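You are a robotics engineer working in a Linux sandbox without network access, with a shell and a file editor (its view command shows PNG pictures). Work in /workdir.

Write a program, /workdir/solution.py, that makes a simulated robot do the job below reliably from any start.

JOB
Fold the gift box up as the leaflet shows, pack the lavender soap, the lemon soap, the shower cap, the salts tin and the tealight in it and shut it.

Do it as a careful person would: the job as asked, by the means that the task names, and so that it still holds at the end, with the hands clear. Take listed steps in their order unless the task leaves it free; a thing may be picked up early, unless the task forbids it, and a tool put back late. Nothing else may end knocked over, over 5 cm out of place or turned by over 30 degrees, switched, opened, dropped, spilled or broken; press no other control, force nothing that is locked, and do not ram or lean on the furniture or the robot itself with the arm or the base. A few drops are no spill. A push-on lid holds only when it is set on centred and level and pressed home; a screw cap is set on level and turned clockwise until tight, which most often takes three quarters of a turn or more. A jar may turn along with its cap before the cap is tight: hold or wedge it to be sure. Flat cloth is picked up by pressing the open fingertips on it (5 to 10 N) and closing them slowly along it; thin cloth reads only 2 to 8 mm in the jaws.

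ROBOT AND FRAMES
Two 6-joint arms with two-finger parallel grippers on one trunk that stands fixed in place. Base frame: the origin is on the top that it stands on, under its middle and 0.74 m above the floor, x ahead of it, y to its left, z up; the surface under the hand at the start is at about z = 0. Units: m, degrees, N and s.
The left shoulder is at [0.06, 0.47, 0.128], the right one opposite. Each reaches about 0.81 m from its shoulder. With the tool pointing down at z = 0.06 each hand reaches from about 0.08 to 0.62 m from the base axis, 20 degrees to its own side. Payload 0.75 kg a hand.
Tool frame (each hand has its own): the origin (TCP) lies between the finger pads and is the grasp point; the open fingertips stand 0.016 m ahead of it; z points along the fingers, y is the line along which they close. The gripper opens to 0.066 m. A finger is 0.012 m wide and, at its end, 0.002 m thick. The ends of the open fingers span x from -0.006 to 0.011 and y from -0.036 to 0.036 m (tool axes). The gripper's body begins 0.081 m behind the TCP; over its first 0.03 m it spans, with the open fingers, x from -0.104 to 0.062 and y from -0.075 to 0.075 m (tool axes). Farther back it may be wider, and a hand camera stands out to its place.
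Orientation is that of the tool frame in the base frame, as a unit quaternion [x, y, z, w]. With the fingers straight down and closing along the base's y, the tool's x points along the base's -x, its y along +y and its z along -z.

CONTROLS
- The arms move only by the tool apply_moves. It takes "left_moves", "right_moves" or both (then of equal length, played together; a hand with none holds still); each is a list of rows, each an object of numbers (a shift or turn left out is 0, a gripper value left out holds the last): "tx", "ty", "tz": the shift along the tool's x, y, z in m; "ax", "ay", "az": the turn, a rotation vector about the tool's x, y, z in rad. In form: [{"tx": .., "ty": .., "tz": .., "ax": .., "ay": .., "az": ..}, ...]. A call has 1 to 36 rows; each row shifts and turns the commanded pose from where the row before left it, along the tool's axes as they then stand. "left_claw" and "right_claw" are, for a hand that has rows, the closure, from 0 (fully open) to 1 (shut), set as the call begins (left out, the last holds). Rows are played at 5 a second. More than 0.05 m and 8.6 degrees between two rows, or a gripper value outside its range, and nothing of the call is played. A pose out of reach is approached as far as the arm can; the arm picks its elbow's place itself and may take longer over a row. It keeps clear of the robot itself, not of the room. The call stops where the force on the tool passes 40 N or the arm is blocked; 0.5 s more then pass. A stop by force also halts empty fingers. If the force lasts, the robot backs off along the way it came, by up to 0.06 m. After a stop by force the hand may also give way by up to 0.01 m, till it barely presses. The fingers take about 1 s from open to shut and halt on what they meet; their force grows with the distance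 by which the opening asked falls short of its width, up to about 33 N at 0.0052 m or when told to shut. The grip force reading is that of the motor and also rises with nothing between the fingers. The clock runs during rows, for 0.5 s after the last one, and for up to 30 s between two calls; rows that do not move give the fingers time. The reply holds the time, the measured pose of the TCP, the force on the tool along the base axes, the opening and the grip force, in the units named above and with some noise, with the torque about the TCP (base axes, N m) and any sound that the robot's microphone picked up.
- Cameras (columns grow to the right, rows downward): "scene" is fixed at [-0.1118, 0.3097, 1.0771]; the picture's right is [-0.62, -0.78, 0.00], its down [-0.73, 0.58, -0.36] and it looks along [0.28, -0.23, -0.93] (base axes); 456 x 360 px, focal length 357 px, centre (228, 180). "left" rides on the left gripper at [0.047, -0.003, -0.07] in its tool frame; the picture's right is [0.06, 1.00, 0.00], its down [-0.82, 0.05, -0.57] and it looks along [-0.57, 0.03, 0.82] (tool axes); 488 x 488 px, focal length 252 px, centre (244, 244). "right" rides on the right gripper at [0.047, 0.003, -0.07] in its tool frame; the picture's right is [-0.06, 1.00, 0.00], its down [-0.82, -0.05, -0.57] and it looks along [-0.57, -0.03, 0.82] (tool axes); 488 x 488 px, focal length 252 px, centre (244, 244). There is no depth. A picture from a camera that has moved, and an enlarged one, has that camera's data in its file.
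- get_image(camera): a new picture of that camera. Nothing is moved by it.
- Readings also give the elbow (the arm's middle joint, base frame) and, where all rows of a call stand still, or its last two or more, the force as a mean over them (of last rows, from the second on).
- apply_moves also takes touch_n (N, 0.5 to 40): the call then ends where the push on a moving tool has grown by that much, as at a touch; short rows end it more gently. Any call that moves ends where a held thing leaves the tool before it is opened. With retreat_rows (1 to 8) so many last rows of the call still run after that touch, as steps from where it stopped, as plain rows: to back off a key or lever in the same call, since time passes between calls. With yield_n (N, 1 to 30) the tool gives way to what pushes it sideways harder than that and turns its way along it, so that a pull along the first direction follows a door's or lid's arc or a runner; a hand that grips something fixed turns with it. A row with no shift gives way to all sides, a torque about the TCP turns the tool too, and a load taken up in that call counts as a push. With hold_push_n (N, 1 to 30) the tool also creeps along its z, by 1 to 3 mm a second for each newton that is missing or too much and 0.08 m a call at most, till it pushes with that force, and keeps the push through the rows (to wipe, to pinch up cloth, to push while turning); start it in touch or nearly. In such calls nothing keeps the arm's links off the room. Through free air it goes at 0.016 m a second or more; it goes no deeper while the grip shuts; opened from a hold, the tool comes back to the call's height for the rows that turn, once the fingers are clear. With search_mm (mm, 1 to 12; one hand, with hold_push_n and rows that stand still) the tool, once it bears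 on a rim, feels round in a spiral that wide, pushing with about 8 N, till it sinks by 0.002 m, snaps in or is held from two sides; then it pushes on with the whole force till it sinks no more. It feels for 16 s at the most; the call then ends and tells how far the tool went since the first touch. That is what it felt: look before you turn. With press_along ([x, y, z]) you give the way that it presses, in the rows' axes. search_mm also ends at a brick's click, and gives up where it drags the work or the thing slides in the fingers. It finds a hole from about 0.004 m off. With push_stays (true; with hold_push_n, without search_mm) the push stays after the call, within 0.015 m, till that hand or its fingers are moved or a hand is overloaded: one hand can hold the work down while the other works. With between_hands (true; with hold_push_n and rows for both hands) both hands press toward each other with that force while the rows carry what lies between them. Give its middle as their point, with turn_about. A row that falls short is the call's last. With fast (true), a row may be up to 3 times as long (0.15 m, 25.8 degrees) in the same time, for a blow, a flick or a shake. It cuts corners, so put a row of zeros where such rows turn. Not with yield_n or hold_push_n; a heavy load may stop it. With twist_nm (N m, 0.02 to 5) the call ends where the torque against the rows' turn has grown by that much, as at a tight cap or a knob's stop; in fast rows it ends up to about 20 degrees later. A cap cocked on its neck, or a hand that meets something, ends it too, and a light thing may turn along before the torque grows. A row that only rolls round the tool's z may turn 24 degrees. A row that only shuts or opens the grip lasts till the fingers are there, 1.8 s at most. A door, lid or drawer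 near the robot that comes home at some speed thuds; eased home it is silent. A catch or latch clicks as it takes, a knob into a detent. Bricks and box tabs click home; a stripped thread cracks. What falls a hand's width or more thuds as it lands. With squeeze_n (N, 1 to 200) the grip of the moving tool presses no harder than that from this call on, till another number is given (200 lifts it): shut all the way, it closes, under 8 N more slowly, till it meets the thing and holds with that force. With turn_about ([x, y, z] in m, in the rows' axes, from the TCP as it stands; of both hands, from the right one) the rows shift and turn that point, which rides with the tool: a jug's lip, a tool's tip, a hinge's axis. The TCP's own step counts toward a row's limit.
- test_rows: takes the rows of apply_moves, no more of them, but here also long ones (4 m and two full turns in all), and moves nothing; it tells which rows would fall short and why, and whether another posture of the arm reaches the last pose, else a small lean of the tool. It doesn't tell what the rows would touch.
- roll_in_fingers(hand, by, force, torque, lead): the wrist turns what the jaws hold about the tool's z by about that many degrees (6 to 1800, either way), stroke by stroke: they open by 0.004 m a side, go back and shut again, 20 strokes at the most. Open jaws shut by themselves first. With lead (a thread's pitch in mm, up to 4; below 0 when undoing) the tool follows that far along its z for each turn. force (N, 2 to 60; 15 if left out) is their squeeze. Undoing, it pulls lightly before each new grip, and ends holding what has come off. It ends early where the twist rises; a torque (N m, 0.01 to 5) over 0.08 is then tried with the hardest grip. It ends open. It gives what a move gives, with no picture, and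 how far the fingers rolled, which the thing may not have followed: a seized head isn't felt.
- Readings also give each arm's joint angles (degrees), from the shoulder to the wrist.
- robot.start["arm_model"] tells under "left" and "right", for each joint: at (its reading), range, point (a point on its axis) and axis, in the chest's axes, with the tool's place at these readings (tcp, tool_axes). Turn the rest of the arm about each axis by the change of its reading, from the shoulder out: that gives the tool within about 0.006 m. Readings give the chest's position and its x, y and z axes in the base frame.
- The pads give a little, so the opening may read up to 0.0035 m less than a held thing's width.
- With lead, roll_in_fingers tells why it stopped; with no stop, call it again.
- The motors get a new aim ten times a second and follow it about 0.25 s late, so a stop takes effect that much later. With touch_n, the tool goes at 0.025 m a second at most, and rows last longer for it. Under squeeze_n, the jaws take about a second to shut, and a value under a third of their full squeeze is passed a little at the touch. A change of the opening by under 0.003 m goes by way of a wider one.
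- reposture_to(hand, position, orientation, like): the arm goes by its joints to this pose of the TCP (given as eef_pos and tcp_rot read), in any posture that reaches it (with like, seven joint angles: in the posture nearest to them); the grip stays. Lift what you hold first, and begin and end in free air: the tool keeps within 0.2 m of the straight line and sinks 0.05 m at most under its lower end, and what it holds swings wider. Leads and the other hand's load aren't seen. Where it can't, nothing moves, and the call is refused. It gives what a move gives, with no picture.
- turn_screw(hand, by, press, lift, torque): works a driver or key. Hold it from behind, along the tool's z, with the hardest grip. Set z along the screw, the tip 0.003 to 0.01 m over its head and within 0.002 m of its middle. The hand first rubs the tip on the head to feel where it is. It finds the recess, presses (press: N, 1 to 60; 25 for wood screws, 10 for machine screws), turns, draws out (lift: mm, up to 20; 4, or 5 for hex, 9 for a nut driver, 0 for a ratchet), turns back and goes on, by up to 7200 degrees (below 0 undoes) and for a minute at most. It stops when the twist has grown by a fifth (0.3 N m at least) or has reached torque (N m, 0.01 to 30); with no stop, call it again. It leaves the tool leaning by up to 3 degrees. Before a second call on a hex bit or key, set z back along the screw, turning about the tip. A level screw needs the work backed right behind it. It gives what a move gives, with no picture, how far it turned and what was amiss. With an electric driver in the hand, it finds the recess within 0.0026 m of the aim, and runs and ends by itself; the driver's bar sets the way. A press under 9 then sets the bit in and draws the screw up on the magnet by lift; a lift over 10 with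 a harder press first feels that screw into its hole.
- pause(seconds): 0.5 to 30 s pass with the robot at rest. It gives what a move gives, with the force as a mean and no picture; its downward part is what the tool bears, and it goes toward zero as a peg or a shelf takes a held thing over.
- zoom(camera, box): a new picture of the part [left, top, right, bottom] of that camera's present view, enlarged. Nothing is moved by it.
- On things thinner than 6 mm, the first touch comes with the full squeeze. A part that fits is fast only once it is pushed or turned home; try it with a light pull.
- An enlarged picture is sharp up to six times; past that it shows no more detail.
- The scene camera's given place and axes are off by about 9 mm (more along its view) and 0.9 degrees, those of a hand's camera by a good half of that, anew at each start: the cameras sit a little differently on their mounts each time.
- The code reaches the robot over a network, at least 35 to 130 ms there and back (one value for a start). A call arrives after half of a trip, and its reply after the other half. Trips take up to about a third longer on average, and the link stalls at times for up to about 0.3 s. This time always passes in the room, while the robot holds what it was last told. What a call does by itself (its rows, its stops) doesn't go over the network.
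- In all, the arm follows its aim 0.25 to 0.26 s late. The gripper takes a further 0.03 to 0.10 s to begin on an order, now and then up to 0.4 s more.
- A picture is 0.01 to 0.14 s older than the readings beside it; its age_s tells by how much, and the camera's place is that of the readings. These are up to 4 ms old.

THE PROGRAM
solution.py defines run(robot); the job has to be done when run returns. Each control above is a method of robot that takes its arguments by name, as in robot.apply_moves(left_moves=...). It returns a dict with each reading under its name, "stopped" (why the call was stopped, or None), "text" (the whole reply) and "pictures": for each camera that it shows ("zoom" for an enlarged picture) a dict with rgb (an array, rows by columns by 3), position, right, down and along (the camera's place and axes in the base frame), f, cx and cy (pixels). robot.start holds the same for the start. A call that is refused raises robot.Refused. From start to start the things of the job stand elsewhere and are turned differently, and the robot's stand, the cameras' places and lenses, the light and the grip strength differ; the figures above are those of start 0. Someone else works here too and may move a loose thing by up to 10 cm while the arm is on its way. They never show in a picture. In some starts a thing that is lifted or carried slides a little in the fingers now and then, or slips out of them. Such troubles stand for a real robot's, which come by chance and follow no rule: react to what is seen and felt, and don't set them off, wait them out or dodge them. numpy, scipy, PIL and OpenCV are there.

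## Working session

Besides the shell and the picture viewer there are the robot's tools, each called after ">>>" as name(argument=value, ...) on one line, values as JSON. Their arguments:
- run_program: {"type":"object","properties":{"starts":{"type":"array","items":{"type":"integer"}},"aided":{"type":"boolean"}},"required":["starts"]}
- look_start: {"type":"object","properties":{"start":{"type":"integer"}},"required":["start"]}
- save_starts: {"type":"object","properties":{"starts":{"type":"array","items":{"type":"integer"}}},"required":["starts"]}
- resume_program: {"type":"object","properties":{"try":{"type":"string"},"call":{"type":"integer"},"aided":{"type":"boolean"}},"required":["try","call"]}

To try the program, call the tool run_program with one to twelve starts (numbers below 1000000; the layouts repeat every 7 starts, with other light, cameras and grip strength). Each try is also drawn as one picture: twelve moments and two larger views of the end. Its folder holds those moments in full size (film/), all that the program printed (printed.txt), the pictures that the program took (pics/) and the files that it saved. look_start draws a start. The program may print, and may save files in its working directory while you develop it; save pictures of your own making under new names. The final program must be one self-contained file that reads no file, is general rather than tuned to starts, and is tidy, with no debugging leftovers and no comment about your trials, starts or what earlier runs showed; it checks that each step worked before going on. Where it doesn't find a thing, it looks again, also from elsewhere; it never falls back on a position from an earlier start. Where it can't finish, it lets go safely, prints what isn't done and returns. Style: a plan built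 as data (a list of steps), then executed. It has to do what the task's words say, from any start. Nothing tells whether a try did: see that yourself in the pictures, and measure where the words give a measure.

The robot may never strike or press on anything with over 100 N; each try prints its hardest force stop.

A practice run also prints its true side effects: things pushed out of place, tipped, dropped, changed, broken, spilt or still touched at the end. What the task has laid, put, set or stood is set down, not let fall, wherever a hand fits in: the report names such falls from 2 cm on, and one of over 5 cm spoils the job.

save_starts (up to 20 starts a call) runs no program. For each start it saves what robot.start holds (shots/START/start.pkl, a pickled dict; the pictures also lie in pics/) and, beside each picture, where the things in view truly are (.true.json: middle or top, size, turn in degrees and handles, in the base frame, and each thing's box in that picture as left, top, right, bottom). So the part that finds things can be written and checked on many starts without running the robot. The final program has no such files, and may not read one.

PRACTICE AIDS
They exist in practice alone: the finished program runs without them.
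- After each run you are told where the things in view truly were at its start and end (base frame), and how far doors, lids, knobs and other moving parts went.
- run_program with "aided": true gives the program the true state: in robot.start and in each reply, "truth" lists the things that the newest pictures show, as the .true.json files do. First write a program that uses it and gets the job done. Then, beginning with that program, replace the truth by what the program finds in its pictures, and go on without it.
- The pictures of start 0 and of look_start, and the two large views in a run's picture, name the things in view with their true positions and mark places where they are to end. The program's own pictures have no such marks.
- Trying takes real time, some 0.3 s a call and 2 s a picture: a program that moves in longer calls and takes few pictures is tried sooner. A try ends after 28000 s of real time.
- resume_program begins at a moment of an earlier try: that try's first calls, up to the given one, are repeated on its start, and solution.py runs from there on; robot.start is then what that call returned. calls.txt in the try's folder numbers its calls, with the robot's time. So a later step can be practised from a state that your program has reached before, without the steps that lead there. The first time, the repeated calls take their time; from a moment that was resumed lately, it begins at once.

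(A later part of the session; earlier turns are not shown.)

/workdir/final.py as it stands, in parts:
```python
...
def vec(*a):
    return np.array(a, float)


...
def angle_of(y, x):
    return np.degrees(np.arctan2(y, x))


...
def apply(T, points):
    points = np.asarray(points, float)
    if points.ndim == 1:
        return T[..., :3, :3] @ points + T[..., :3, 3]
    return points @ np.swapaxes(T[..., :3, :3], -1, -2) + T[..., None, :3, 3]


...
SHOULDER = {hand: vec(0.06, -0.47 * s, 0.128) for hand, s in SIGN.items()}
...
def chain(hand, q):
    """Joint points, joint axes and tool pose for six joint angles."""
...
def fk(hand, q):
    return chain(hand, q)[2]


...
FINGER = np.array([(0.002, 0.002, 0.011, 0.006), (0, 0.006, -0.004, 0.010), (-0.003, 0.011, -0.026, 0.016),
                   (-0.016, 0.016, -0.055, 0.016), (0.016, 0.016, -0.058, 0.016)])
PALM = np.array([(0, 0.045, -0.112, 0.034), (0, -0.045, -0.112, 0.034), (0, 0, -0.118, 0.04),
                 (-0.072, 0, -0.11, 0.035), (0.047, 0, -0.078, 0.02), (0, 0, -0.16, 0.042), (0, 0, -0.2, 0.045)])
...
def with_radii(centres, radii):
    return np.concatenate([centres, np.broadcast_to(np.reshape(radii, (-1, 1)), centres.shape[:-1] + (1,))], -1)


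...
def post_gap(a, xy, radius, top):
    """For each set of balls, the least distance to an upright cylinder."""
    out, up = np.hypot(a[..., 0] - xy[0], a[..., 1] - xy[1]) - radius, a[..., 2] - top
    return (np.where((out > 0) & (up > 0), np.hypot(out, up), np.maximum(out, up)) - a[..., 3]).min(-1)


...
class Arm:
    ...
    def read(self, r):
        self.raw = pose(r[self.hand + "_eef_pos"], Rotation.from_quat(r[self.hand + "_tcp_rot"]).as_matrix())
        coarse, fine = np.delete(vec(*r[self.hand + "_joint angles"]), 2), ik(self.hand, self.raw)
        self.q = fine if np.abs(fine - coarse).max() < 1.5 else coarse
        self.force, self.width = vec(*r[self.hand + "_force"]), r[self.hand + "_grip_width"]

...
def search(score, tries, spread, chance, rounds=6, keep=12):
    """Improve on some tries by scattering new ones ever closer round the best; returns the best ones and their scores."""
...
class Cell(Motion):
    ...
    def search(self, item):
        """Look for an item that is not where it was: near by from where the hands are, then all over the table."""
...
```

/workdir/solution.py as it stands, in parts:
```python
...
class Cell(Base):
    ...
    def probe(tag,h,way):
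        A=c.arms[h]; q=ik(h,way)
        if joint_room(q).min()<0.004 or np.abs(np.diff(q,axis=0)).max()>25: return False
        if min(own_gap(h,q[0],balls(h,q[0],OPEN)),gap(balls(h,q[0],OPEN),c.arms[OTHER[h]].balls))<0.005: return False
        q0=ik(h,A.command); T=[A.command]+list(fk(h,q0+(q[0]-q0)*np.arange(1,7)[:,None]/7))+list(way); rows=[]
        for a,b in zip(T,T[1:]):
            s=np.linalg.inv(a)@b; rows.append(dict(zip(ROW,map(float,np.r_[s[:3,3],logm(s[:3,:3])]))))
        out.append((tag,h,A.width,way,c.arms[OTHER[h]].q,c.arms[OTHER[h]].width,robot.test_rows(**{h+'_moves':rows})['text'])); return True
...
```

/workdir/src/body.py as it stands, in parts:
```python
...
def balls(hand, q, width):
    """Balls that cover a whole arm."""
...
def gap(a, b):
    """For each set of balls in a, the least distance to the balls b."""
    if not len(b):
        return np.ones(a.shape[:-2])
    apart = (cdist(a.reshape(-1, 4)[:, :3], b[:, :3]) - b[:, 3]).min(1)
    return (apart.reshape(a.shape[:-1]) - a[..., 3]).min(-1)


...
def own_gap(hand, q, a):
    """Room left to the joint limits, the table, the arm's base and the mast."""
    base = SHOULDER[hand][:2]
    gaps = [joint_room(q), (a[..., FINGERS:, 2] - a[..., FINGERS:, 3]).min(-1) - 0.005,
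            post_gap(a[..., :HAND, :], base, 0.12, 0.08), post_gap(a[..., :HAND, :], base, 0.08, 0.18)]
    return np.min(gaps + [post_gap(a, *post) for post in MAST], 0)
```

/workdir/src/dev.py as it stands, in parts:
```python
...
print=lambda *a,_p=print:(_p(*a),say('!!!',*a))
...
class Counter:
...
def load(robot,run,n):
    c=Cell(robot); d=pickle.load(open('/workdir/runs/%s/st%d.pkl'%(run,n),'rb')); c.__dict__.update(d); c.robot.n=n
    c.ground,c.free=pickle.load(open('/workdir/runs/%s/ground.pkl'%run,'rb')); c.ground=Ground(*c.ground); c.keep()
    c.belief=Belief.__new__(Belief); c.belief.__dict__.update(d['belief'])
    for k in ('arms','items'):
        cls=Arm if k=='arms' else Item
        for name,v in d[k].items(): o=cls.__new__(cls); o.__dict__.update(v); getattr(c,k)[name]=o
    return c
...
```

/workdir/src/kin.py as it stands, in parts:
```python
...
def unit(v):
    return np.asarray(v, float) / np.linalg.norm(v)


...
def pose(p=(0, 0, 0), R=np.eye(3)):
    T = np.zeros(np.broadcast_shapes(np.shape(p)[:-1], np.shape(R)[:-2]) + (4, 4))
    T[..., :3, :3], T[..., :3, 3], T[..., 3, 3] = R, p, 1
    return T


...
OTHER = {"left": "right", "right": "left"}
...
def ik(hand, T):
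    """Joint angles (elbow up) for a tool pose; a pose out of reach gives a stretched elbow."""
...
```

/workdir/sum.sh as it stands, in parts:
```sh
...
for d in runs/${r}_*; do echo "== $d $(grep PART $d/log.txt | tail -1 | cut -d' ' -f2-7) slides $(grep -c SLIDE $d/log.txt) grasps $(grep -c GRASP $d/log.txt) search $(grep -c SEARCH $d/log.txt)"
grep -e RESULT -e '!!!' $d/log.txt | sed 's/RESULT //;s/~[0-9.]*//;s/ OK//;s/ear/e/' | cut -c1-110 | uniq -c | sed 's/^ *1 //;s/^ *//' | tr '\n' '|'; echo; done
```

>>> run_program(starts=[1])

```text
start 1: the program ran to its end; ended at 142 s after 954 calls; force stops 0; side effects: none; picture: runs/081_start1/film.png
truly, at the start (base frame, m): gift box middle [0.151, -0.222, 0.002], turned 4.0 degrees; lavender soap middle [0.271, 0.378, 0.01], turned 110.0 degrees; gift box inside top [0.15, -0.22, 0.003], turned 4.0 degrees; lemon soap middle [0.108, 0.326, 0.01], turned -141.0 degrees; shower cap middle [0.199, 0.511, 0.009], turned 153.0 degrees; tealight middle [0.241, 0.302, 0.009], turned 86.0 degrees; gift box right front ear middle [0.287, -0.33, 0.002], turned to -0.0 degrees (shut 90.0, open 0.0); gift box inner wall middle [0.163, -0.399, 0.002], turned to -0.0 degrees (shut 90.0, open 0.0); gift box wall top middle [0.161, -0.37, 0.002], turned to -0.0 degrees (shut 90.0, open 0.0); gift box front wall middle [0.159, -0.34, 0.002], turned to -0.0 degrees (shut 90.0, open 0.0); gift box right side middle [0.278, -0.213, 0.002], turned to 0.0 degrees (shut 90.0, open 0.0); gift box lid flap middle [0.126, 0.117, 0.002], turned to 0.0 degrees (shut 90.0, open 0.0); gift box left front ear middle [0.031, -0.348, 0.002], turned to -0.0 degrees (shut 90.0, open 0.0); gift box right lid wing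 middle [0.251, 0.02, 0.002], turned to 0.0 degrees (shut 90.0, open 0.0); gift box right back ear middle [0.27, -0.096, 0.002], turned to 0.0 degrees (shut 90.0, open 0.0)
truly, at the end (base frame, m): gift box middle [0.151, -0.222, 0.002], turned 4.0 degrees; lavender soap middle [0.271, 0.378, 0.01], turned 110.0 degrees; lemon soap middle [0.108, 0.326, 0.01], turned -141.0 degrees; shower cap middle [0.199, 0.511, 0.009], turned 153.0 degrees; tealight middle [0.241, 0.302, 0.009], turned 86.0 degrees; gift box right back ear middle [0.27, -0.096, 0.002], turned to 0.0 degrees (shut 90.0, open 0.0); gift box right lid wing middle [0.251, 0.02, 0.002], turned to 0.0 degrees (shut 90.0, open 0.0); gift box back wall middle [0.142, -0.104, 0.002], turned to -0.0 degrees (shut 90.0, open 0.0); gift box lid middle [0.134, 0.009, 0.002], turned to 0.0 degrees (shut 90.0, open 0.0); gift box right side middle [0.278, -0.213, 0.002], turned to 0.0 degrees (shut 90.0, open 0.0); gift box lid flap middle [0.126, 0.117, 0.002], turned to 0.0 degrees (shut 90.0, open 0.0); gift box left lid wing middle [0.016, 0.004, 0.002], turned to 0.0 degrees (shut 90.0, open 0.0); gift box left back ear middle [0.014, -0.114, 0.002], turned to 0.0 degrees (shut 90.0, open 0.0); gift box right front ear middle [0.287, -0.33, 0.002], turned to -0.0 degrees (shut 90.0, open 0.0); gift box left side middle [0.023, -0.231, 0.002], turned to 0.0 degrees (shut 90.0, open 0.0); gift box front wall middle [0.159, -0.34, 0.002], turned to -0.0 degrees (shut 90.0, open 0.0)
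truly, parts that move: gift box right front ear turns from 90 (shut) to 0 (open) degrees: -0 at the start, -0 to -0 on the way, -0 at the end; gift box inner wall turns from 90 (shut) to 0 (open) degrees: -0 at the start, -0 to -0 on the way, -0 at the end; gift box wall top turns from 90 (shut) to 0 (open) degrees: -0 at the start, -0 to -0 on the way, -0 at the end; gift box front wall turns from 90 (shut) to 0 (open) degrees: -0 at the start, -0 to -0 on the way, -0 at the end; gift box right side turns from 90 (shut) to 0 (open) degrees: 0 at the start, 0 to 0 on the way, 0 at the end; gift box lid flap turns from 90 (shut) to 0 (open) degrees: 0 at the start, 0 to 0 on the way, 0 at the end; gift box left front ear turns from 90 (shut) to 0 (open) degrees: -0 at the start, -0 to -0 on the way, -0 at the end; gift box right lid wing turns from 90 (shut) to 0 (open) degrees: 0 at the start, 0 to 0 on the way, 0 at the end
```

```bash
cd /workdir; cat > tmp/guard.py <<'E'
import pickle,re,collections as C
exec(open('/workdir/src/kin.py').read()); exec(open('/workdir/src/body.py').read())
np.set_printoptions(precision=3,suppress=True,linewidth=170)
def data(f):
    o=pickle.load(open(f,'rb')); D=[]; cnt=C.Counter()
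    for x in o:
        if len(x)==6: x=('base','left',x[0],x[4],None,0,x[5])
        tag,h,w,way,oq,ow,t=x
        m=re.search(r'\(row (\d+): ([^;]*); short by ([\d.]+) m and ([\d.]+)',t)
        if not m: cnt[tag,t[:40]]+=1; continue
        r=int(m[1])-7; cnt[tag,m[2],r>0]+=1
        if r>0 and 'meet' in m[2]:
            d=unit((way[r-1]-way[r])[:3,3]); D.append((tag,h,w,pose(d*float(m[3]))@way[r],oq,ow,d,m[2]))
    return D,cnt
D,cnt=data('/workdir/runs/081_start1/probe.pkl'); D2,_=data('/workdir/runs/079_start1/probe.pkl')
if __name__=='__main__':
    print(cnt)
    for tag in ('mast','arm'):
      for w in (0,1):
        v=[]
        for t,h,ww,T,oq,ow,d,why in D:
            if t==tag and (ww>.03)==w:
                q=ik(h,T); a=balls(h,q,ww)
                v.append(own_gap(h,q,a) if tag=='mast' else gap(a,balls(OTHER[h],oq,ow)))
        print(tag,w,len(v),np.percentile(v,[0,5,25,50,75,95,100]))
E
python3 tmp/guard.py
```

```text
Counter({('arm', 'the arm would meet the other arm', True): 391, ('mast', "the arm would meet the robot's body", True): 336, ('mast', 'every row is in reach'): 142, ('arm', 'every row is in reach'): 46, ('arm', "the arm would meet the robot's body", False): 10, ('mast', "the arm would meet the robot's body", False): 2, ('arm', "the arm would meet the robot's body", True): 2, ('arm', 'the arm would meet the other arm', False): 1})
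mast 0 153 [-0.056 -0.037 -0.023 -0.014 -0.002  0.017  0.042]
mast 1 183 [-0.062 -0.047 -0.022 -0.01  -0.003  0.008  0.035]
arm 0 202 [-0.057 -0.047 -0.037 -0.023 -0.012 -0.002  0.012]
arm 1 191 [-0.059 -0.047 -0.04  -0.031 -0.022 -0.006  0.142]
```

```bash
cd /workdir; cat > tmp/g2.py <<'E'
exec(open('/workdir/tmp/guard.py').read().split("if __name__")[0])
R=[]
for t,h,w,T,oq,ow,d,why in D:
    if t=='mast' and T[2,2]<-.9999:
        p=T[:3,3]; l=T[:3,:3].T@(-p*(1,1,0))
        R.append((round(p[2]*100),h[0],int(w>.03),round(angle_of(p[1],p[0])),round(angle_of(l[1],l[0])),round(np.hypot(*p[:2])*1000)))
for z in sorted({r[0] for r in R}):
    print('z',z,' '.join('%s%d az%d dir%d:%d |'%r[1:] for r in sorted([r for r in R if r[0]==z],key=lambda r:r[4])))
E
python3 tmp/g2.py
```

```text
z 2 l0 az77 dir-180:131 | l0 az126 dir-179:145 | r0 az-105 dir-178:139 | r1 az-11 dir-174:120 | l1 az34 dir-171:121 | l0 az35 dir-169:118 | r1 az-114 dir-168:141 | r1 az-51 dir-167:126 | l1 az15 dir-164:111 | l0 az51 dir-157:84 | l1 az1 dir-153:82 | r0 az-62 dir-150:107 | r1 az-101 dir-139:95 | r0 az-54 dir-118:82 | l1 az50 dir-111:109 | l0 az-7 dir-80:99 | l0 az111 dir-69:96 | r0 az-70 dir-58:92 | l1 az4 dir-18:79 | l0 az101 dir22:77 | l1 az-8 dir32:83 | r1 az-25 dir48:96 | r1 az-65 dir56:104 | r0 az-108 dir73:100 | l0 az-4 dir74:97 | l1 az101 dir79:110 | l1 az98 dir114:112 | r1 az-88 dir123:107 | r0 az-118 dir148:82 | l0 az45 dir164:124 | l0 az54 dir165:127 | l0 az87 dir172:134 |
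z 6 l1 az-4 dir-179:109 | l1 az65 dir-179:121 | l0 az18 dir-179:110 | l1 az21 dir-178:110 | l0 az105 dir-166:104 | l1 az39 dir-163:82 | r1 az-52 dir-156:114 | l1 az102 dir-152:71 | l0 az77 dir-133:82 | l1 az60 dir-131:84 | l0 az127 dir-121:108 | r1 az-69 dir-111:94 | l0 az8 dir-107:85 | l1 az20 dir-103:92 | l1 az-4 dir-102:91 | r1 az-33 dir-102:92 | l0 az90 dir-101:95 | r0 az-57 dir-99:89 | l1 az51 dir-96:91 | l1 az107 dir-95:101 | r1 az-53 dir-90:91 | l1 az106 dir-82:98 | l0 az13 dir-78:84 | r0 az-4 dir-64:72 | l1 az105 dir-57:90 | r1 az-22 dir-47:82 | l0 az68 dir-41:64 | l1 az72 dir-30:75 | l0 az51 dir-20:70 | l1 az44 dir-17:69 | l0 az67 dir-10:75 | r0 az-107 dir-6:74 | l0 az77 dir-4:78 | l0 az60 dir-2:74 | l1 az7 dir-1:66 | l1 az20 dir-1:69 | l1 az62 dir1:71 | l0 az89 dir4:76 | r1 az-48 dir7:71 | r1 az-105 dir8:86 | l1 az85 dir9:64 | l0 az38 dir9:64 | r1 az6 dir11:66 | r1 az-113 dir20:87 | l1 az-4 dir22:66 | l0 az98 dir22:67 | r0 az-48 dir30:65 | l1 az27 dir35:76 | l0 az127 dir39:80 | r0 az-107 dir78:96 | r0 az-12 dir81:84 | r0 az-22 dir86:84 | r1 az-89 dir89:95 | l0 az39 dir108:80 | l0 az115 dir111:90 | l0 az109 dir120:75 | r1 az-5 dir123:88 | l1 az100 dir129:90 | l1 az1 dir130:82 | l1 az78 dir135:87 | l0 az122 dir140:118 | l0 az70 dir140:94 | l1 az27 dir142:72 | l1 az110 dir147:131 | l1 az78 dir171:128 | l1 az28 dir179:111 |
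z 12 r1 az-13 dir-175:91 | r0 az-118 dir-175:149 | r1 az-125 dir-137:135 | r1 az-126 dir-121:106 | l1 az20 dir-111:66 | l1 az30 dir-108:67 | l1 az48 dir-91:70 | l0 az102 dir25:73 | r0 az-86 dir52:64 | l0 az114 dir55:106 | l1 az110 dir94:97 | l1 az96 dir115:78 | r0 az-125 dir130:114 | l0 az33 dir157:92 | l0 az122 dir167:155 | l0 az111 dir176:141 |
z 22 l0 az100 dir-131:82 | r0 az-120 dir1:76 | l1 az130 dir7:95 | l1 az107 dir43:94 | l1 az104 dir152:131 | l0 az74 dir153:91 |
```

```bash
cd /workdir; python3 - <<'E'
import sys; sys.path.insert(0,'tmp')
import cv2
im=cv2.imread('runs/080_start0/film/'+sorted(__import__('os').listdir('runs/080_start0/film'))[-1]); print(im.shape); cv2.imwrite('tmp/a.png',im)
E
```

```text
(400, 640, 3)
```

View /workdir/tmp/a.png

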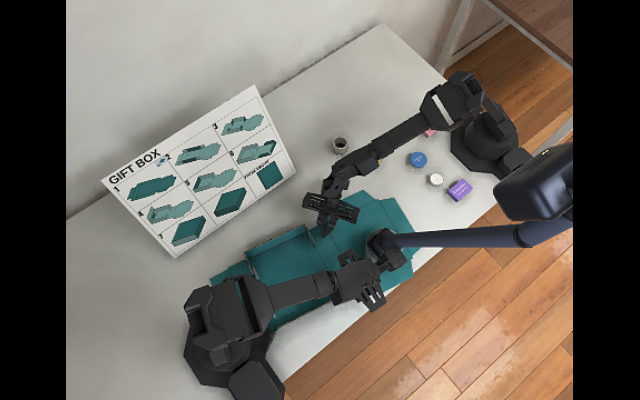

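```bash
cd /workdir; cat > tmp/g3.py <<'E'
exec(open('/workdir/tmp/guard.py').read().split("if __name__")[0])
from scipy.optimize import least_squares
M=[x for x in D if x[0]=='mast']; A=[x for x in D if x[0]=='arm' and 'other' in x[7]]; B=D2
def pack(L):
    T=np.array([x[3] for x in L]); ch=[chain(x[1],ik(x[1],x[3]))[0] for x in L]
    return T,np.array([x[2] for x in L]),np.array(ch)
PM,PA,PB=pack(M),pack(A),pack(B)
PO=(np.array([fk('right',x[4]) for x in A]),np.array([x[5] for x in A]),np.array([chain('right',x[4])[0] for x in A]))
# hand: symmetric balls (x,y,z,r); fingers move with width
F0=np.array([(0.002,0.002,0.011,0.004),(0,0.008,-0.02,0.012),(0,0.016,-0.055,0.016)])
P0=np.array([(0,0.05,-0.1,0.022),(-0.03,0.05,-0.1,0.022),(0.02,0.05,-0.1,0.022),(0,0,-0.118,0.035),(-0.08,0.0,-0.105,0.022),(-0.05,0,-0.105,.022),(0.047,0,-0.078,0.02),(0,0,-0.16,0.035),(0,0,-0.2,0.04)])
def unpack(p):
    F=p[:12].reshape(3,4); P=p[12:48].reshape(9,4); return F,P,p[48:]
def hb(p,S):
    F,P,e=unpack(p); T,w,ch=S
    loc=np.r_[F,F*(1,-1,1,1),P,P*(1,-1,1,1)]; sp=np.r_[[Y]*3,[-Y]*3,np.zeros((18,3))]*w[:,None,None]/2
    a=with_radii(apply(T,loc[:,:3]+sp),loc[:,3])
    fore=with_radii(ch[:,3,None]+np.linspace(.15,1,7)[:,None]*(ch[:,2]-ch[:,3])[:,None],e[0])
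    return np.concatenate([a,fore],1)
def seg(a,p,q,r):
    d=q-p; t=np.clip((a[...,:3]-p)@d/(d@d),0,1); return np.linalg.norm(a[...,:3]-p-t[...,None]*d,axis=-1)-r-a[...,3]
def soft(g,k): 
    g=g.reshape(len(g),-1); m=g.min(1); return m-k*np.log(np.exp(-(g-m[:,None])/k).sum(1)) if k else m
def res(p,k=0,reg=.08):
    e=p[48:]; a=hb(p,PM)
    gm=soft(np.concatenate([seg(a,vec(e[1],0,0),vec(e[1]+e[2],0,1),e[3]),post_gap(a[:,:,None],(e[4],0),e[5],e[6])],1),k)
    a,b=hb(p,PA),hb(p,PO)
    ga=soft(np.linalg.norm(a[:,:,None,:3]-b[:,None,:,:3],axis=-1)-a[:,:,None,3]-b[:,None,:,3],k)-e[7]
    a=hb(p,PB)[:,:24]; base=SHOULDER['left'][:2]
    gb=soft(np.concatenate([post_gap(a[:,:,None],base,e[8],e[9]),post_gap(a[:,:,None],base,e[10],e[11])],1),k)
    return gm,ga,gb,reg*(p-p0)
p0=np.r_[F0.ravel(),P0.ravel(),.035,0,-.1,.03,0,.05,.06,.005,.11,.06,.07,.18]
p=p0
for k in (.003,.001):
    p=least_squares(lambda p:np.concatenate(res(p,k)),p,loss='soft_l1',f_scale=.003,max_nfev=40,x_scale=.01).x
    print([np.percentile(g,[0,2,10,50,90,98,100]) for g in res(p)[:3]])
print(*unpack(p),sep='\n'); pickle.dump(p,open('/workdir/tmp/guard_p.pkl','wb'))
E
time python3 tmp/g3.py
```

```text
[array([-0.018, -0.005, -0.002,  0.001,  0.004,  0.01 ,  0.02 ]), array([-0.014, -0.007, -0.004,  0.002,  0.006,  0.011,  0.014]), array([-0.008, -0.007, -0.004,  0.   ,  0.008,  0.011,  0.013])]
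[array([-0.018, -0.007, -0.003,  0.   ,  0.003,  0.009,  0.017]), array([-0.014, -0.009, -0.005,  0.   ,  0.005,  0.009,  0.011]), array([-0.009, -0.008, -0.006, -0.   ,  0.006,  0.01 ,  0.011])]
[[ 0.002 -0.    -0.001 -0.018]
 [ 0.     0.001 -0.024 -0.004]
 [ 0.01   0.029 -0.06  -0.002]]
[[-0.016  0.069 -0.088 -0.004]
 [-0.029  0.038 -0.103 -0.009]
 [ 0.013  0.072 -0.091 -0.007]
 [ 0.024  0.    -0.124 -0.001]
 [-0.102 -0.012 -0.114 -0.001]
 [-0.051 -0.005 -0.107 -0.01 ]
 [ 0.062  0.004 -0.089 -0.012]
 [-0.001  0.003 -0.159  0.025]
 [ 0.001  0.015 -0.196  0.008]]
[ 0.023  0.029 -0.333  0.034 -0.003  0.08   0.082  0.024  0.135  0.083  0.072  0.18 ]
real	1m58.967s
user	1m42.166s
sys	0m23.726s
```

```bash
cd /workdir; cat > tmp/g4.py <<'E'
src=open('/workdir/tmp/g3.py').read(); exec(src[:src.index('# hand: sym')]); exec(src[src.index('def seg'):src.index('def res')])
def hb(S,PALM):
    T,w,ch=S
    loc=np.r_[FINGER,FINGER*(1,-1,1,1),PALM]; sp=np.r_[[Y]*5,[-Y]*5,0*PALM[:,:3]]*w[:,None,None]/2
    a=with_radii(apply(T,loc[:,:3]+sp),loc[:,3])
    return np.concatenate([a,with_radii(ch[:,3,None]+np.linspace(.2,1,5)[:,None]*(ch[:,2]-ch[:,3])[:,None],.036)],1)
P2=np.array([(0,0.055,-0.098,0.025),(0,-0.055,-0.098,0.025),(0,0,-0.112,0.034),(-0.055,0,-0.108,0.024),(-0.088,0,-0.112,0.022),(0.047,0,-0.085,0.02),(0,0,-0.16,0.038),(0,0,-0.2,0.036)])
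for PAL in (PALM,P2):
    am,aa,ao,ab=[hb(S,PAL) for S in (PM,PA,PO,PB)]
    def rm(e): return np.minimum(seg(am,vec(e[0],0,0),vec(e[0]+e[1],0,1),e[2]).min(1),post_gap(am,(0,0),e[3],e[4]))
    e=least_squares(rm,[.02,-.3,.03,.06,.07],loss='soft_l1',f_scale=.003,x_scale=.01).x; print('mast',e,np.percentile(rm(e),[0,2,10,50,90,98,100]))
    g=(np.linalg.norm(aa[:,:,None,:3]-ao[:,None,:,:3],axis=-1)-aa[:,:,None,3]-ao[:,None,:,3]).min((1,2)); print('arm',np.percentile(g,[0,2,10,50,90,98,100]))
    def rb(e): return np.minimum(post_gap(ab[:,:10+len(PAL)],SHOULDER['left'][:2],*e[:2]),post_gap(ab[:,:10+len(PAL)],SHOULDER['left'][:2],*e[2:]))
    e=least_squares(rb,[.11,.07,.07,.18],loss='soft_l1',f_scale=.003,x_scale=.01).x; print('base',e,np.percentile(rb(e),[0,2,10,50,90,98,100]))
E
python3 tmp/g4.py
```

```text
mast [ 0.033 -0.327  0.019  0.051  0.061] [-0.023 -0.015 -0.009 -0.     0.008  0.012  0.02 ]
arm [-0.059 -0.053 -0.044 -0.028 -0.008 -0.     0.012]
base [0.107 0.082 0.057 0.18 ] [-0.012 -0.011 -0.008  0.     0.007  0.01   0.011]
mast [ 0.033 -0.349  0.023  0.054  0.051] [-0.018 -0.011 -0.007  0.     0.005  0.008  0.015]
arm [-0.044 -0.041 -0.034 -0.018  0.003  0.008  0.016]
base [ 0.107  0.087 -0.163  0.18 ] [-0.012 -0.011 -0.008  0.     0.007  0.01   0.011]
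```

```bash
cd /workdir
awk '/PART front /{p=1} p{print; n++} n>62{exit}' runs/080_start5/log.txt | grep -v ' r t' | cut -c1-175; grep -h -A2 'PART.*ear' runs/080_start[45]/log.txt | grep -o 'w[0-9.]* *$' | tr -d '\n'
```

```text
PART front ear- 111 t255 real260 left box 122 167 150 e(1 1 -0.6)
  112 l t257 at -104 -131 35 err 2.1 1.6 -2.3 F 1 -1 0 w26.8    
  113 l t259 at -105 -131 36 err 1.8 1.5 -1.1 F 1 1 0 w1.9    
  114 l t264 at -82 -47 36 err 1 2.5 -1.1 F 1 2 1 w1.9    
  116 l t271 at -59 -89 36 err 0.7 1.4 -1 F 0 2 0 w1.9    
  117 l t272 at -59 -89 36 err 0.5 0.7 -1 F -2 1 0 w25.9    
  118 l t274 at -59 -89 77 err 0.8 0.9 -0.2 F 0 -1 -2 w25.9    
 * 119 left x1 0.85 box 121 167 150 e(-1 0 -0.1) front ear+=0~1(-13.9) front ear-=87~0(87.1) 0s
RESULT front ear- 87.2~0.4 87.1 OK
 * 120 scene x1 0.91 box 119 170 151 e(-3 3 1.2) side+=82~1() back ear+=0~1(-13.9) 0s
GRASP shower cap right to 330 -370
 * 125 right x2 0.94 box 119 169 151 e(-3 2 1.0) side+=81~1(76.0) front ear+=0~1(-13.9) 1s
 * sees True 0.95 sho(0 1 0 -1)
 * 131 right x2 0.94 box 120 168 151 e(-2 1 0.9) front ear+=0~1(-13.9) 1s
 * sees True 0.94 sho(-1 1 3 -0)
 * 137 right x2 0.93 box 120 168 151 e(-2 1 0.7) front ear+=0~1(-13.9) 1s
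 * sees True 0.91 sho(0 2 0 -1)
GRASP tealight right to 370 -270
 * 140 right x2 0.94 box 121 167 151 e(-1 0 0.5) front ear+=0~1(-13.9) 1s
 * sees True 1.00 tea(0 1 0 0)
 * 146 right x2 0.95 box 122 167 150 e(0 0 0.3) front ear+=0~1(-13.9) 1s
 * sees False 0.31 tea(-2 2 3 0)
 * 152 right x2 0.94 box 122 166 150 e(0 -1 0.2) front ear+=1~1(-13.9) 1s
 * sees True 1.00 tea(0 1 0 0)
GRASP lemon soap right to 410 -190
 * 155 right x2 0.95 box 122 166 150 e(0 -1 0.1) front ear+=1~1(-13.9) 1s
 * sees True 0.99 lem(0 0 0 -1)
 * 161 right x2 0.94 box 122 166 150 e(0 -1 0.1) front ear+=1~1(-13.9) 1s
 * sees True 1.00 lem(-1 0 3 0)
 * 167 right x2 0.95 box 122 166 150 e(0 -1 0.1) front ear+=1~1(-13.9) 1s
 * sees True 0.94 lem(1 0 0 -0)
GRASP lavender soap right to 330 -450
 * 170 right x2 0.94 box 122 166 150 e(0 -1 0.1) front ear+=1~1(-13.9) 1s
 * sees True 0.97 lav(1 0 0 0)
w26.2    w2.1    w26.0    w2.1    w26.1    w1.9    w26.3    w2.1    w26.8    w1.9    w25.7    w2.6    w26.1    w2.2    w26.1    w0.0    
```

```bash
cd /workdir; for s in 5 4; do echo == $s; awk '/PART front [0-9]/{p=1} p{print; n++} /RESULT front [0-9]/{if(p)exit}' runs/080_start$s/log.txt | cut -c1-165 | sed 's/  */ /g'; done
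```

```text
== 5
PART front 288 t622 real644 left box 180 -74 163 e(0 -1 -0.3)
 289 l t624 at -19 -177 2 err 4.5 0.2 -0.6 F 2 -2 5 w66.2 
 290 l t626 at -20 -168 3 err 4.2 1.1 0.1 F 5 -12 1 w66.2 
 290 r t626 at -21 55 3 err 0.6 0.3 -0.8 F -1 4 19 w0.1 
 291 l t628 at -20 -168 3 err 4 1.3 -0.1 F 6 -12 0 w66.2 
 292 l t629 at -21 -168 5 err 3.2 1.8 -1 F 2 -10 0 w66.3 
 293 l t630 at -21 -168 5 err 2.6 1.3 -1.1 F -2 -1 -1 w66.2 
 294 l t632 at -22 -178 7 err 2.2 2.4 0.8 F -2 1 0 w66.2 
 295 l t634 at -21 -178 2 err 2.9 -1.4 -0.5 F 1 -3 9 w66.2 
 296 l t636 at -19 -168 3 err 5.1 1.5 -0.3 F 4 -11 2 w66.2 
 296 r t636 at -22 55 3 err 0.4 0.4 -0.8 F -2 5 19 w0.1 
 297 l t637 at -19 -168 3 err 4.6 1.8 -0.3 F 3 -11 2 w66.2 
 298 l t640 at -22 -155 44 err 2.5 5.6 6.4 F 0 -8 1 w66.2 
 * 299 left x1 0.89 box 180 -74 162 e(-1 0 -0.2) top=29~7(21.7) inner=11~7(16.1) side+=74~3(85.2) front ear+=94~3(87.0) back ear-=95~4(87.8) 1s
 300 l t643 at -21 -176 31 err 3.1 1.2 0.4 F 2 -1 0 w66.2 
 300 r t643 at -22 55 3 err 0 0.9 -0.7 F 0 2 12 w0.1 
 301 l t645 at -21 -168 15 err 2.8 -0.4 -0.7 F 4 -7 0 w66.2 
 302 l t647 at -22 -136 68 err 2.2 -0.4 -1 F 2 -5 -1 w66.2 
 303 l t650 at -23 -60 90 err 1 0.3 3.4 F 2 -5 -1 w66.2 
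 304 l t652 at -22 -34 70 err 2.4 1.3 8.3 F 1 -6 10 w66.2 
 304 r t652 at -22 55 3 err 0 0.8 -0.8 F -2 7 16 w0.1 
 306 l t658 at -22 -156 118 err 2 -0.2 -0.8 F 0 2 0 w66.2 
 306 r t658 at -23 55 4 err -0.1 0.8 -0.3 F -1 0 10 w0.1 
 * 307 left x1 0.86 box 181 -75 162 e(0 -1 -0.2) front=51~1(50.8) top=39~4(34.0) inner=-0~4(5.7) side+=73~3(85.1) back ear-=95~4(87.8) 1s
 308 l t661 at -19 -175 61 err 5 1.7 -1.1 F 2 -1 -1 w45.0 
 309 l t663 at -23 -110 59 err 1.2 1.6 3.2 F 1 -2 1 w44.9 
 309 r t663 at -22 54 4 err -0.1 0.7 -0.4 F 0 5 15 w0.1 
 310 l t666 at -25 -73 55 err -0.6 0 4.5 F 0 -3 3 w44.9 
 311 l t668 at -25 -73 55 err -0.7 0.4 11.9 F 2 -7 7 w39.1 
 312 l t669 at -25 -74 52 err -0.8 1.9 17.5 F 5 -10 10 w37.2 
 313 l t671 at -27 -78 18 err -2.7 0.3 9.6 F 0 -4 5 w30.6 
 315 r t674 at -22 54 4 err -0.1 0.5 -0.6 F 0 4 18 w0.1 
 315 l t674 at -25 -84 12 err -0.5 0.1 3.9 F 0 -3 0 w18.5 
 315 l t674 at -25 -84 12 err -0.5 0.1 3.9 F 0 -3 0 w18.5 
 316 l t676 at -25 -89 12 err -1.1 0.7 3.9 F -2 2 -3 w8.3 
 317 l t681 at -24 -89 15 err -0.2 0.7 6.7 F -1 1 -4 w8.2 
 318 l t685 at -25 -89 15 err -0.2 0.6 6.8 F -3 2 1 w8.2 
 319 l t690 at -25 -89 15 err -0.3 0.6 6.8 F -3 1 0 w8.2 
 320 l t695 at -25 -89 15 err -0.4 0.4 7 F -1 1 1 w8.2 
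 321 l t699 at -25 -89 15 err -0.6 0.6 6.5 F -3 0 0 w8.2 
 322 l t704 at -25 -89 14 err -0.7 0.5 6.2 F -1 -3 -4 w8.2 
 323 l t705 at -24 -85 16 err 0.1 3.9 6.9 F 3 -2 0 w26.9 
 324 l t707 at -22 -87 87 err 1.9 2.6 7 F 0 0 -1 w26.3 
 * 325 left x1 0.88 box 182 -74 162 e(0 -1 -0.2) top=57~2(38.3) inner=54~2(71.1) side+=73~3(85.1) back ear-=95~4(87.8) 2s
RESULT front 49.9~1.7 52.2 NOT DONE
== 4
PART front 195 t448 real469 right box 257 -109 -8 e(0 -2 -0.4)
 196 r t450 at 24 -180 2 err -0.4 -3.3 -1.1 F 0 -2 5 w66.0 
 197 r t452 at 25 -169 3 err 1.1 1 0.2 F -1 -7 0 w66.0 
 197 l t452 at 21 58 1 err -0.8 2.6 -3.1 F -1 6 24 w0.0 
 198 r t453 at 25 -169 3 err 1 1 0.3 F 1 -4 0 w66.0 
 199 r t454 at 25 -169 6 err 1 1 0.4 F -1 -8 -2 w66.0 
 200 r t455 at 25 -169 7 err 0.7 0.8 0.9 F 0 -3 -1 w66.0 
 201 r t457 at 24 -181 6 err 0.4 -0.9 0.3 F 0 0 -2 w66.0 
 202 r t459 at 23 -180 2 err -1.3 -2.9 -1 F -2 -2 8 w66.0 
 203 r t461 at 25 -169 3 err 1.1 0.3 -0.1 F 0 -7 0 w66.0 
 203 l t461 at 21 58 1 err -0.7 2.4 -3.1 F 1 6 26 w0.0 
 204 r t462 at 25 -169 4 err 1.4 0.9 0.8 F -2 -12 -1 w66.0 
 205 r t465 at 26 -159 40 err 1.7 0.8 2.5 F 0 -10 4 w66.0 
 * 206 right x1 0.89 box 256 -109 -8 e(-1 -2 -0.2) top=18~6(19.3) inner=17~6(15.3) 1s
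 207 r t468 at 24 -178 31 err 0 -0.8 0.4 F -1 -2 0 w66.0 
 207 l t468 at 22 57 1 err -0.5 2.4 -3 F 1 0 15 w0.0 
 208 r t470 at 27 -170 16 err 2.6 -2.7 0.1 F 0 -4 0 w66.0 
 209 r t473 at 26 -139 67 err 1.9 -3.4 -1.9 F 1 -3 -2 w66.0 
 210 r t475 at 25 -63 86 err 1.4 -1.9 -0.6 F -1 -4 0 w66.0 
 211 r t477 at 25 -37 62 err 0.7 -1 0.7 F 1 -1 8 w66.0 
 211 l t477 at 23 58 1 err -0.5 2.5 -3.2 F 0 1 21 w0.0 
 213 r t484 at 25 -156 118 err 1.3 -0.1 -1.3 F 2 1 0 w66.0 
 213 l t484 at 22 58 1 err -0.7 2.5 -2.9 F 1 -2 12 w0.0 
 * 214 right x1 0.96 box 256 -108 -8 e(-1 -1 -0.3) front=51~1(50.6) top=46~4(48.0) inner=5~4(3.3) 0s
 215 r t487 at 25 -178 63 err 0.6 -1.5 0.7 F 0 0 1 w45.0 
 216 r t489 at 26 -112 57 err 1.8 -0.7 1.4 F -1 -1 3 w45.3 
 216 l t489 at 22 57 1 err -0.7 2.5 -3 F 0 0 11 w0.0 
 217 r t492 at 26 -75 52 err 1.7 -1.3 1 F -1 -3 1 w45.3 
 218 r t494 at 25 -73 45 err 1.3 0.1 2 F 1 -1 4 w39.5 
 219 r t495 at 26 -76 38 err 1.5 0.3 4.3 F -1 -3 5 w34.8 
 220 r t497 at 25 -80 11 err 0.6 -1.6 3.3 F -1 -6 10 w26.0 
 221 r t499 at 25 -82 11 err 0.6 2.7 2.8 F 1 5 4 w23.3 
 222 r t501 at 23 -84 11 err -0.6 5.1 3.2 F 1 8 0 w20.4 
 223 r t506 at 24 -89 10 err -0.2 0 1.7 F 1 3 4 w8.4 CLICKCLICK 
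 224 r t507 at 24 -91 9 err 0.1 -1.6 -0.1 F 0 -2 0 w26.3 
 225 r t509 at 23 -90 80 err -0.9 -0.7 -0.4 F 0 -2 -3 w26.3 
 * 226 right x1 0.87 box 256 -109 -8 e(0 -2 -0.4) front=90~2(89.5) top=81~3(80.3) inner=99~3(98.8) 0s
RESULT front 90.5~1.5 89.5 OK
```

```bash
cd /workdir; for s in 3 4 2; do echo == $s; awk '/RESULT back [0-9]/{p=1} p{print; n++} /RESULT lid/{if(p)exit}' runs/080_start$s/log.txt | sed 's/  */ /g;s/[a-z]* ear[+-]=[^ ]* //g;s/side[+-]=[^ ]* //g' | cut -c1-140; done
```

```text
== 3
RESULT back 16.9~3.1 19.5 OK
STEP shut the lid 610
 * 611 scene x1 0.91 box 166 -46 -1 e(3 5 -0.7) 0s
 612 r t1249 at -44 -32 60 err 2.1 1.5 4 F 1 4 -1 w0.1 
 613 l t1256 at 43 350 119 err 2.7 1 0.1 F 3 -1 1 w0.3 
 614 r t1260 at 42 36 56 err 1.6 -2.2 -3 F 1 3 -1 w0.1 
 * 616 left x2 0.69 box 169 -48 -1 e(5 3 -0.7) flap=61~2(53.3) 2s
 617 r t1264 at 40 35 23 err 0.2 -2.9 -0.9 F 0 -3 0 w0.1 
 618 r t1266 at 40 36 23 err 0.3 -2.3 -1.4 F -2 -3 10 w0.1 
PART lid 618 t1266 real1205 left box 169 -48 -1 e(5 3 -0.7)
 619 l t1268 at 41 303 62 err 0.7 1.2 1.2 F 1 0 -2 w0.3 
 619 r t1268 at 41 36 22 err 0.6 -1.6 -2 F -1 1 20 w0.1 
 620 l t1272 at 39 62 188 err -1.2 -1.6 2.5 F 0 3 -1 w0.2 
 621 r t1275 at 38 -160 134 err -1.9 1.8 5.1 F 0 2 0 w0.1 
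 622 l t1277 at 38 4 149 err -1.8 -1.9 3.4 F -1 1 1 w0.3 
 * 623 right x1 0.78 box 175 -64 -2 e(13 5 -0.5) back=88~4(90.5) lid=42~4(35.8) flap=61~2(54.0) 1s
 624 l t1280 at 36 1 100 err -3.7 0.7 1.9 F 0 -3 2 w0.3 
 * 625 right x1 0.86 box 176 -64 -2 e(14 5 -0.7) inner=106~5(97.3) lid=63~4(60.8) flap=61~3(53.8) 1s
 626 l t1282 at 38 1 101 err -2.1 0.7 2.4 F -2 5 0 w0.3 
 627 r t1284 at 40 -73 103 err 0.4 0.4 2.7 F 0 -4 0 w0.1 
 628 l t1286 at 40 1 81 err -0.2 -0.4 5.8 F -2 3 8 w0.3 
 628 r t1286 at 41 -79 72 err 1.3 0.2 6.6 F -2 -9 9 w0.1 
 629 l t1287 at 40 0 81 err 0 -0.7 11 F -2 7 12 w0.3 
 630 r t1289 at 40 -161 131 err 0.4 0.3 1.9 F 1 1 0 w0.1 
 631 l t1290 at 39 0 58 err -0.6 -1.4 8.5 F -1 3 12 w0.3 
 633 l t1301 at 40 2 130 err -0.4 -0.3 0.6 F 2 -4 0 w0.3 
 * 635 right x2 0.68 box 169 -64 -2 e(4 -5 -0.6) inner=106~5(94.2) lid=56~3(61.7) flap=85~3(23.3) 2s
RESULT lid 55.5~2.9 61.7 NOT DONE
== 4
RESULT back 19.8~3.1 0.0 OK
STEP shut the lid 415
 * 416 scene x1 0.97 box 202 -23 -8 e(-1 -1 -0.8) inner=106~8(98.6) 0s
 417 r t901 at -48 -33 55 err 0.8 -1.1 -1.3 F 1 1 -2 w0.0 
 418 l t907 at 40 346 127 err -0.4 -0.1 0.5 F 1 0 -1 w0.1 
 419 r t912 at 40 37 58 err 0.4 -0.8 -0.9 F 1 2 0 w0.0 
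 * 420 left x1 0.92 box 203 -23 -7 e(0 -1 -0.4) inner=107~9(98.6) 0s
 421 r t914 at 39 35 22 err -0.5 -2.8 -2 F -2 -1 4 w0.0 
 422 r t915 at 40 35 22 err -0.4 -2.5 -2.4 F 0 -2 11 w0.0 
PART lid 422 t915 real883 left box 203 -23 -7 e(0 -1 -0.4)
 423 l t918 at 43 300 71 err 2.5 2.1 0.5 F 3 4 0 w0.1 
 423 r t918 at 40 35 22 err -0.4 -2.5 -2.5 F -1 -1 18 w0.0 
 424 l t922 at 41 64 186 err 0.6 0.2 0.3 F 0 1 0 w0.1 
 425 r t924 at 38 -160 129 err -1.5 1.3 0.2 F 1 2 0 w0.0 
 426 l t927 at 42 6 146 err 1.7 -0.3 0.4 F -1 3 0 w0.1 
 * 428 right x2 0.92 box 185 -93 -21 e(1 -3 -0.8) inner=105~4(98.6) back=88~2(90.5) lid=13~3(8.5) 3s
 429 l t932 at 43 4 98 err 2.7 3.4 -0.3 F -2 4 -1 w0.1 
 * 431 right x2 0.96 box 148 -171 -30 e(0 -4 -0.9) inner=104~4(98.6) lid=14~2(6.1) flap=54~3(64.1) 2s
 432 l t936 at 58 28 111 err 17.2 27.8 12.9 F -1 15 5 w0.1 
 433 r t939 at 41 -74 98 err 0.7 -0.8 -2.4 F -1 -2 0 w0.0 
 434 l t942 at 34 3 52 err -5.1 1.8 -23.3 F 4 -3 -2 w0.1 
 434 r t942 at 41 -81 63 err 1.1 -1.4 -2.4 F -1 0 2 w0.0 
 435 l t943 at 36 3 62 err -3.4 1.8 -7.7 F 1 -1 -1 w0.1 
 436 r t945 at 40 -165 124 err 0.1 -2.7 -4.4 F 0 0 -2 w0.0 
 437 l t947 at 36 6 28 err -4 3.4 -21.4 F 2 -2 -2 w0.1 
 439 l t958 at 26 12 133 err -13.8 10.1 3.8 F -3 3 -1 w0.1 
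 * 441 right x2 0.54 box 144 -289 -11 e(-4 -2 -0.3) inner=104~4(97.6) back=86~2(80.1) lid=92~3(4.4) flap=87~3(61.9) 2s
RESULT lid 92.3~2.6 4.4 OK
== 2
RESULT back 19.8~2.9 21.7 OK
STEP shut the lid 536
 * 537 scene x1 0.97 box 198 20 158 e(3 6 0.7) top=74~4(78.9) 0s
 538 l t1126 at 16 -22 59 err 0 2.3 1.4 F 0 1 -1 w0.2 
 540 l t1135 at -3 1 39 err -2.8 0.5 0.6 F 0 0 -1 w0.2 
 541 r t1138 at -1 232 90 err -0.5 1.7 -2.5 F 0 -3 -1 w0.1 
 * 543 left x2 0.94 box 198 20 158 e(2 6 0.7) top=74~4(78.9) wing+=77~1(94.8) 1s
 544 l t1142 at 0 0 2 err 0.1 0 -0.8 F 1 -1 3 w0.2 
 544 r t1142 at -2 232 2 err -2.2 1.5 -1.4 F -2 6 10 w0.1 
 545 l t1143 at 0 0 2 err 0.5 -0.3 -1.1 F -2 1 10 w0.2 
 545 r t1143 at -2 231 2 err -2.1 1.2 -1.4 F 0 3 17 w0.0 
SLIDE to 224 0 135
 546 l t1148 at -3 0 2 err 2.1 0.2 -1 F 6 -1 7 w0.2 
 546 r t1148 at 8 231 1 err -0.4 1.2 -1.9 F -9 4 9 w0.1 
 547 l t1150 at -4 -1 38 err 0.5 -0.6 -0.2 F 1 -1 -1 w0.2 
 547 r t1150 at 8 229 39 err -0.5 0 0.6 F 0 0 -2 w0.1 
 * 549 left x2 0.78 box 200 -9 143 e(-9 -13 -1.1) top=74~5(78.9) back=17~3() wing+=79~1(94.8) 1s
 550 r t1158 at 37 344 130 err -2.8 2.3 -5.3 F 0 0 1 w0.1 
 551 l t1162 at 43 38 57 err 2.8 -0.1 -1.8 F -2 2 -1 w0.2 
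 * 553 right x2 0.72 box 209 4 143 e(0 0 -0.6) back=9~3(0.4) wing+=80~1(94.8) 2s
 554 l t1166 at 42 38 22 err 2.2 -0.1 -1.8 F -1 0 3 w0.2 
 555 l t1167 at 42 38 22 err 2.2 -0.4 -2.2 F -4 2 13 w0.2 
PART lid 555 t1167 real1237 right box 209 4 143 e(0 0 -0.6)
 556 r t1170 at 39 307 41 err -1.1 -1.4 -0.2 F 2 0 -1 w0.1 
 556 l t1170 at 38 32 22 err -1.9 -6 -2.1 F 0 -4 13 w0.2 
 557 r t1174 at 40 64 190 err 0.5 0.1 4.1 F -1 2 -1 w0.1 
 558 l t1177 at 39 -162 129 err -1.2 0 -0.1 F -3 1 -1 w0.2 
 559 r t1180 at 39 5 152 err -1.4 -1 6 F -1 2 0 w0.1 
 * 561 left x2 0.51 box 99 -178 142 e(-130 -200 0.2) back=84~2(1.2) lid=52~9() 3s
 562 r t1185 at 38 1 96 err -1.8 -0.1 -1.9 F 1 -1 0 w0.1 
 * 564 left x2 0.61 box 89 -150 148 e(-140 -172 5.6) top=74~5(79.0) back=93~3(1.2) lid=87~4(0.1) wing+=80~2(94.8) wing-=96~3(89.7) 3s
 565 r t1189 at 40 0 98 err 0 -1 0.1 F 0 0 0 w0.1 
 566 l t1193 at 39 -73 102 err -0.9 0.1 1.2 F 0 -1 -1 w0.2 
 567 r t1194 at 39 0 74 err -1 -1.6 -0.8 F 1 -1 1 w0.1 
 567 l t1194 at 41 -80 65 err 1.1 -0.4 -0.2 F 2 -2 1 w0.2 
 568 r t1196 at 38 1 69 err -1.4 -0.3 -0.6 F -2 2 0 w0.1 
 569 l t1197 at 42 -163 126 err 1.5 -1.6 -3 F 0 -1 -1 w0.2 
 570 r t1199 at 36 2 43 err -3.6 -0.1 -5.8 F 1 -1 1 w0.1 
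 572 r t1210 at 39 3 128 err -0.6 0.8 -1.1 F 0 0 -1 w0.1 
 * 574 left x2 0.76 box 127 -100 144 e(-102 -122 2.4) back=79~1(1.2) lid=108~2(0.2) flap=87~3(53.8) wing+=81~1(94.8) wing-=97~3(89.7) 3s
RESULT lid 108.4~2.2 0.2 NOT DONE
```

```bash
cd /workdir
awk '/STEP pack/{p=1} p{print; n++} /STEP raise/{if(p)exit}' runs/080_start3/log.txt | grep -v '^  [0-9]' | sed 's/  */ /g;s/[a-z]* ear[+-]=[^ ]* //g;s/side[+-]=[^ ]* //g' | cut -c1-100 | head -56; grep -B9 -m1 'stopped in row 6' runs/080_start3/log.txt | cut -c1-110; grep -m1 'stopped in row 6' runs/080_start3/printed.txt
```

```text
STEP pack the five items 382
 * 383 scene x1 0.96 box 205 -125 -5 e(4 1 -0.8) 1s
PART lavender soap 383 t825 real835 box 205 -125 -5 e(4 1 -0.8)
PULL lavender soap 132 353
 * 386 left x1 0.72 box 205 -128 -5 e(5 0 -0.9) flap=55~1(54.1) 0s
 * sees False 0.40 lav(6 2 0 -0)
SEARCH lavender soap lav(6 2 0 -0)
 found 0.84 lav(7 3 0 -0)
 pulled 133 354
PULL lavender soap 133 354
 * 412 left x1 0.75 box 205 -127 -5 e(5 1 -0.8) 0s
 * sees True 0.55 lav(8 2 0 -1)
 * 417 left x2 0.94 box 205 -128 -5 e(5 0 -0.8) 2s
 * sees False 0.03 lav(71 -61 0 -1)
SEARCH lavender soap lav(71 -61 0 -1)
 found 0.93 lav(8 2 0 0)
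 pulled 134 353
PULL lavender soap 134 353
 * 422 left x1 0.74 box 205 -128 -5 e(5 0 -0.8) 1s
 * sees True 0.57 lav(9 1 0 -0)
 * 427 left x2 0.94 box 206 -128 -5 e(6 0 -0.5) 2s
 * sees False 0.03 lav(72 -62 0 -0)
SEARCH lavender soap lav(72 -62 0 -0)
 found 0.93 lav(7 1 0 0)
 pulled 133 352
PULL lavender soap 133 352
 * 432 left x1 0.75 box 206 -128 -4 e(6 0 -0.5) 0s
 * sees False 0.41 lav(7 1 0 0)
SEARCH lavender soap lav(7 1 0 0)
 found 0.84 lav(7 2 0 0)
 pulled 133 353
PULL lavender soap 133 353
 * 458 left x1 0.72 box 206 -128 -5 e(6 0 -0.5) 1s
 * sees True 0.50 lav(8 1 0 -0)
 * 463 left x2 0.92 box 206 -128 -4 e(6 0 -0.5) wing+=98~5(93.0) 2s
 * sees False 0.05 lav(72 -62 0 -0)
SEARCH lavender soap lav(72 -62 0 -0)
 found 0.93 lav(8 1 0 0)
 pulled 134 352
PULL lavender soap 134 352
 * 468 left x1 0.74 box 206 -128 -4 e(6 0 -0.5) wing+=98~5(93.0) 1s
 * sees True 0.47 lav(9 1 0 3)
 * 473 left x2 0.93 box 207 -128 -4 e(7 0 -0.3) wing+=99~5(93.0) 2s
 * sees False 0.02 lav(73 -62 0 3)
SEARCH lavender soap lav(73 -62 0 3)
 found 0.92 lav(8 1 0 0)
 pulled 134 352
!!! pack the five items: the lavender soap does not stay put
 * 478 scene x1 0.94 box 207 -128 -4 e(7 0 -0.3) wing+=100~5(93.0) 1s
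PART lavender soap 478 t995 real969 box 207 -128 -4 e(7 0 -0.3)
PULL lavender soap 134 352
 * 480 left x1 0.74 box 207 -128 -4 e(7 0 -0.4) wing+=100~5(93.0) 1s
 * sees True 0.49 lav(8 2 0 -2)
 * 485 left x2 0.93 box 207 -128 -4 e(7 0 -0.3) wing+=101~5(93.0) 2s
 * sees False 0.05 lav(68 -60 0 -2)
SEARCH lavender soap lav(68 -60 0 -2)
  229 r t520 at 23 -178 3 err -1.2 -1.3 0.4 F -2 -4 20 w65.7    
  230 r t522 at 25 -171 4 err 0.8 -1.4 0.8 F -3 -20 12 w65.8    
  230 l t522 at 21 57 2 err -1 1.6 -1.9 F -2 6 23 w0.0    
  231 r t523 at 25 -171 4 err 0.9 -1.3 0.8 F -5 -21 20 w65.8    
  232 r t524 at 25 -171 4 err 1 -1 -1.4 F 0 -13 -2 w65.8    
  233 r t525 at 25 -171 6 err 0.6 -0.8 -1.1 F 0 -10 -2 w65.7    
  234 r t526 at 25 -171 6 err 0.6 -0.9 -1 F 1 -9 -1 w65.7    
  235 r t528 at 24 -180 6 err 0 0.4 -0.6 F 0 0 -1 w65.7    
  236 r t530 at 24 -179 3 err -0.2 -1.9 0.5 F -3 -3 19 w65.7    
  237 r t532 at 24 -177 3 err 0.3 -7.1 0.2 F 0 1 10 w65.7 stopped in row 6 (right hand): the force on the tool
stand the front wall up and roll it over: stopped in row 6 (right hand): the force on the tool passed its limit at 42 N (the readings are from after the stop); the commanded pose is now the measured one
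```

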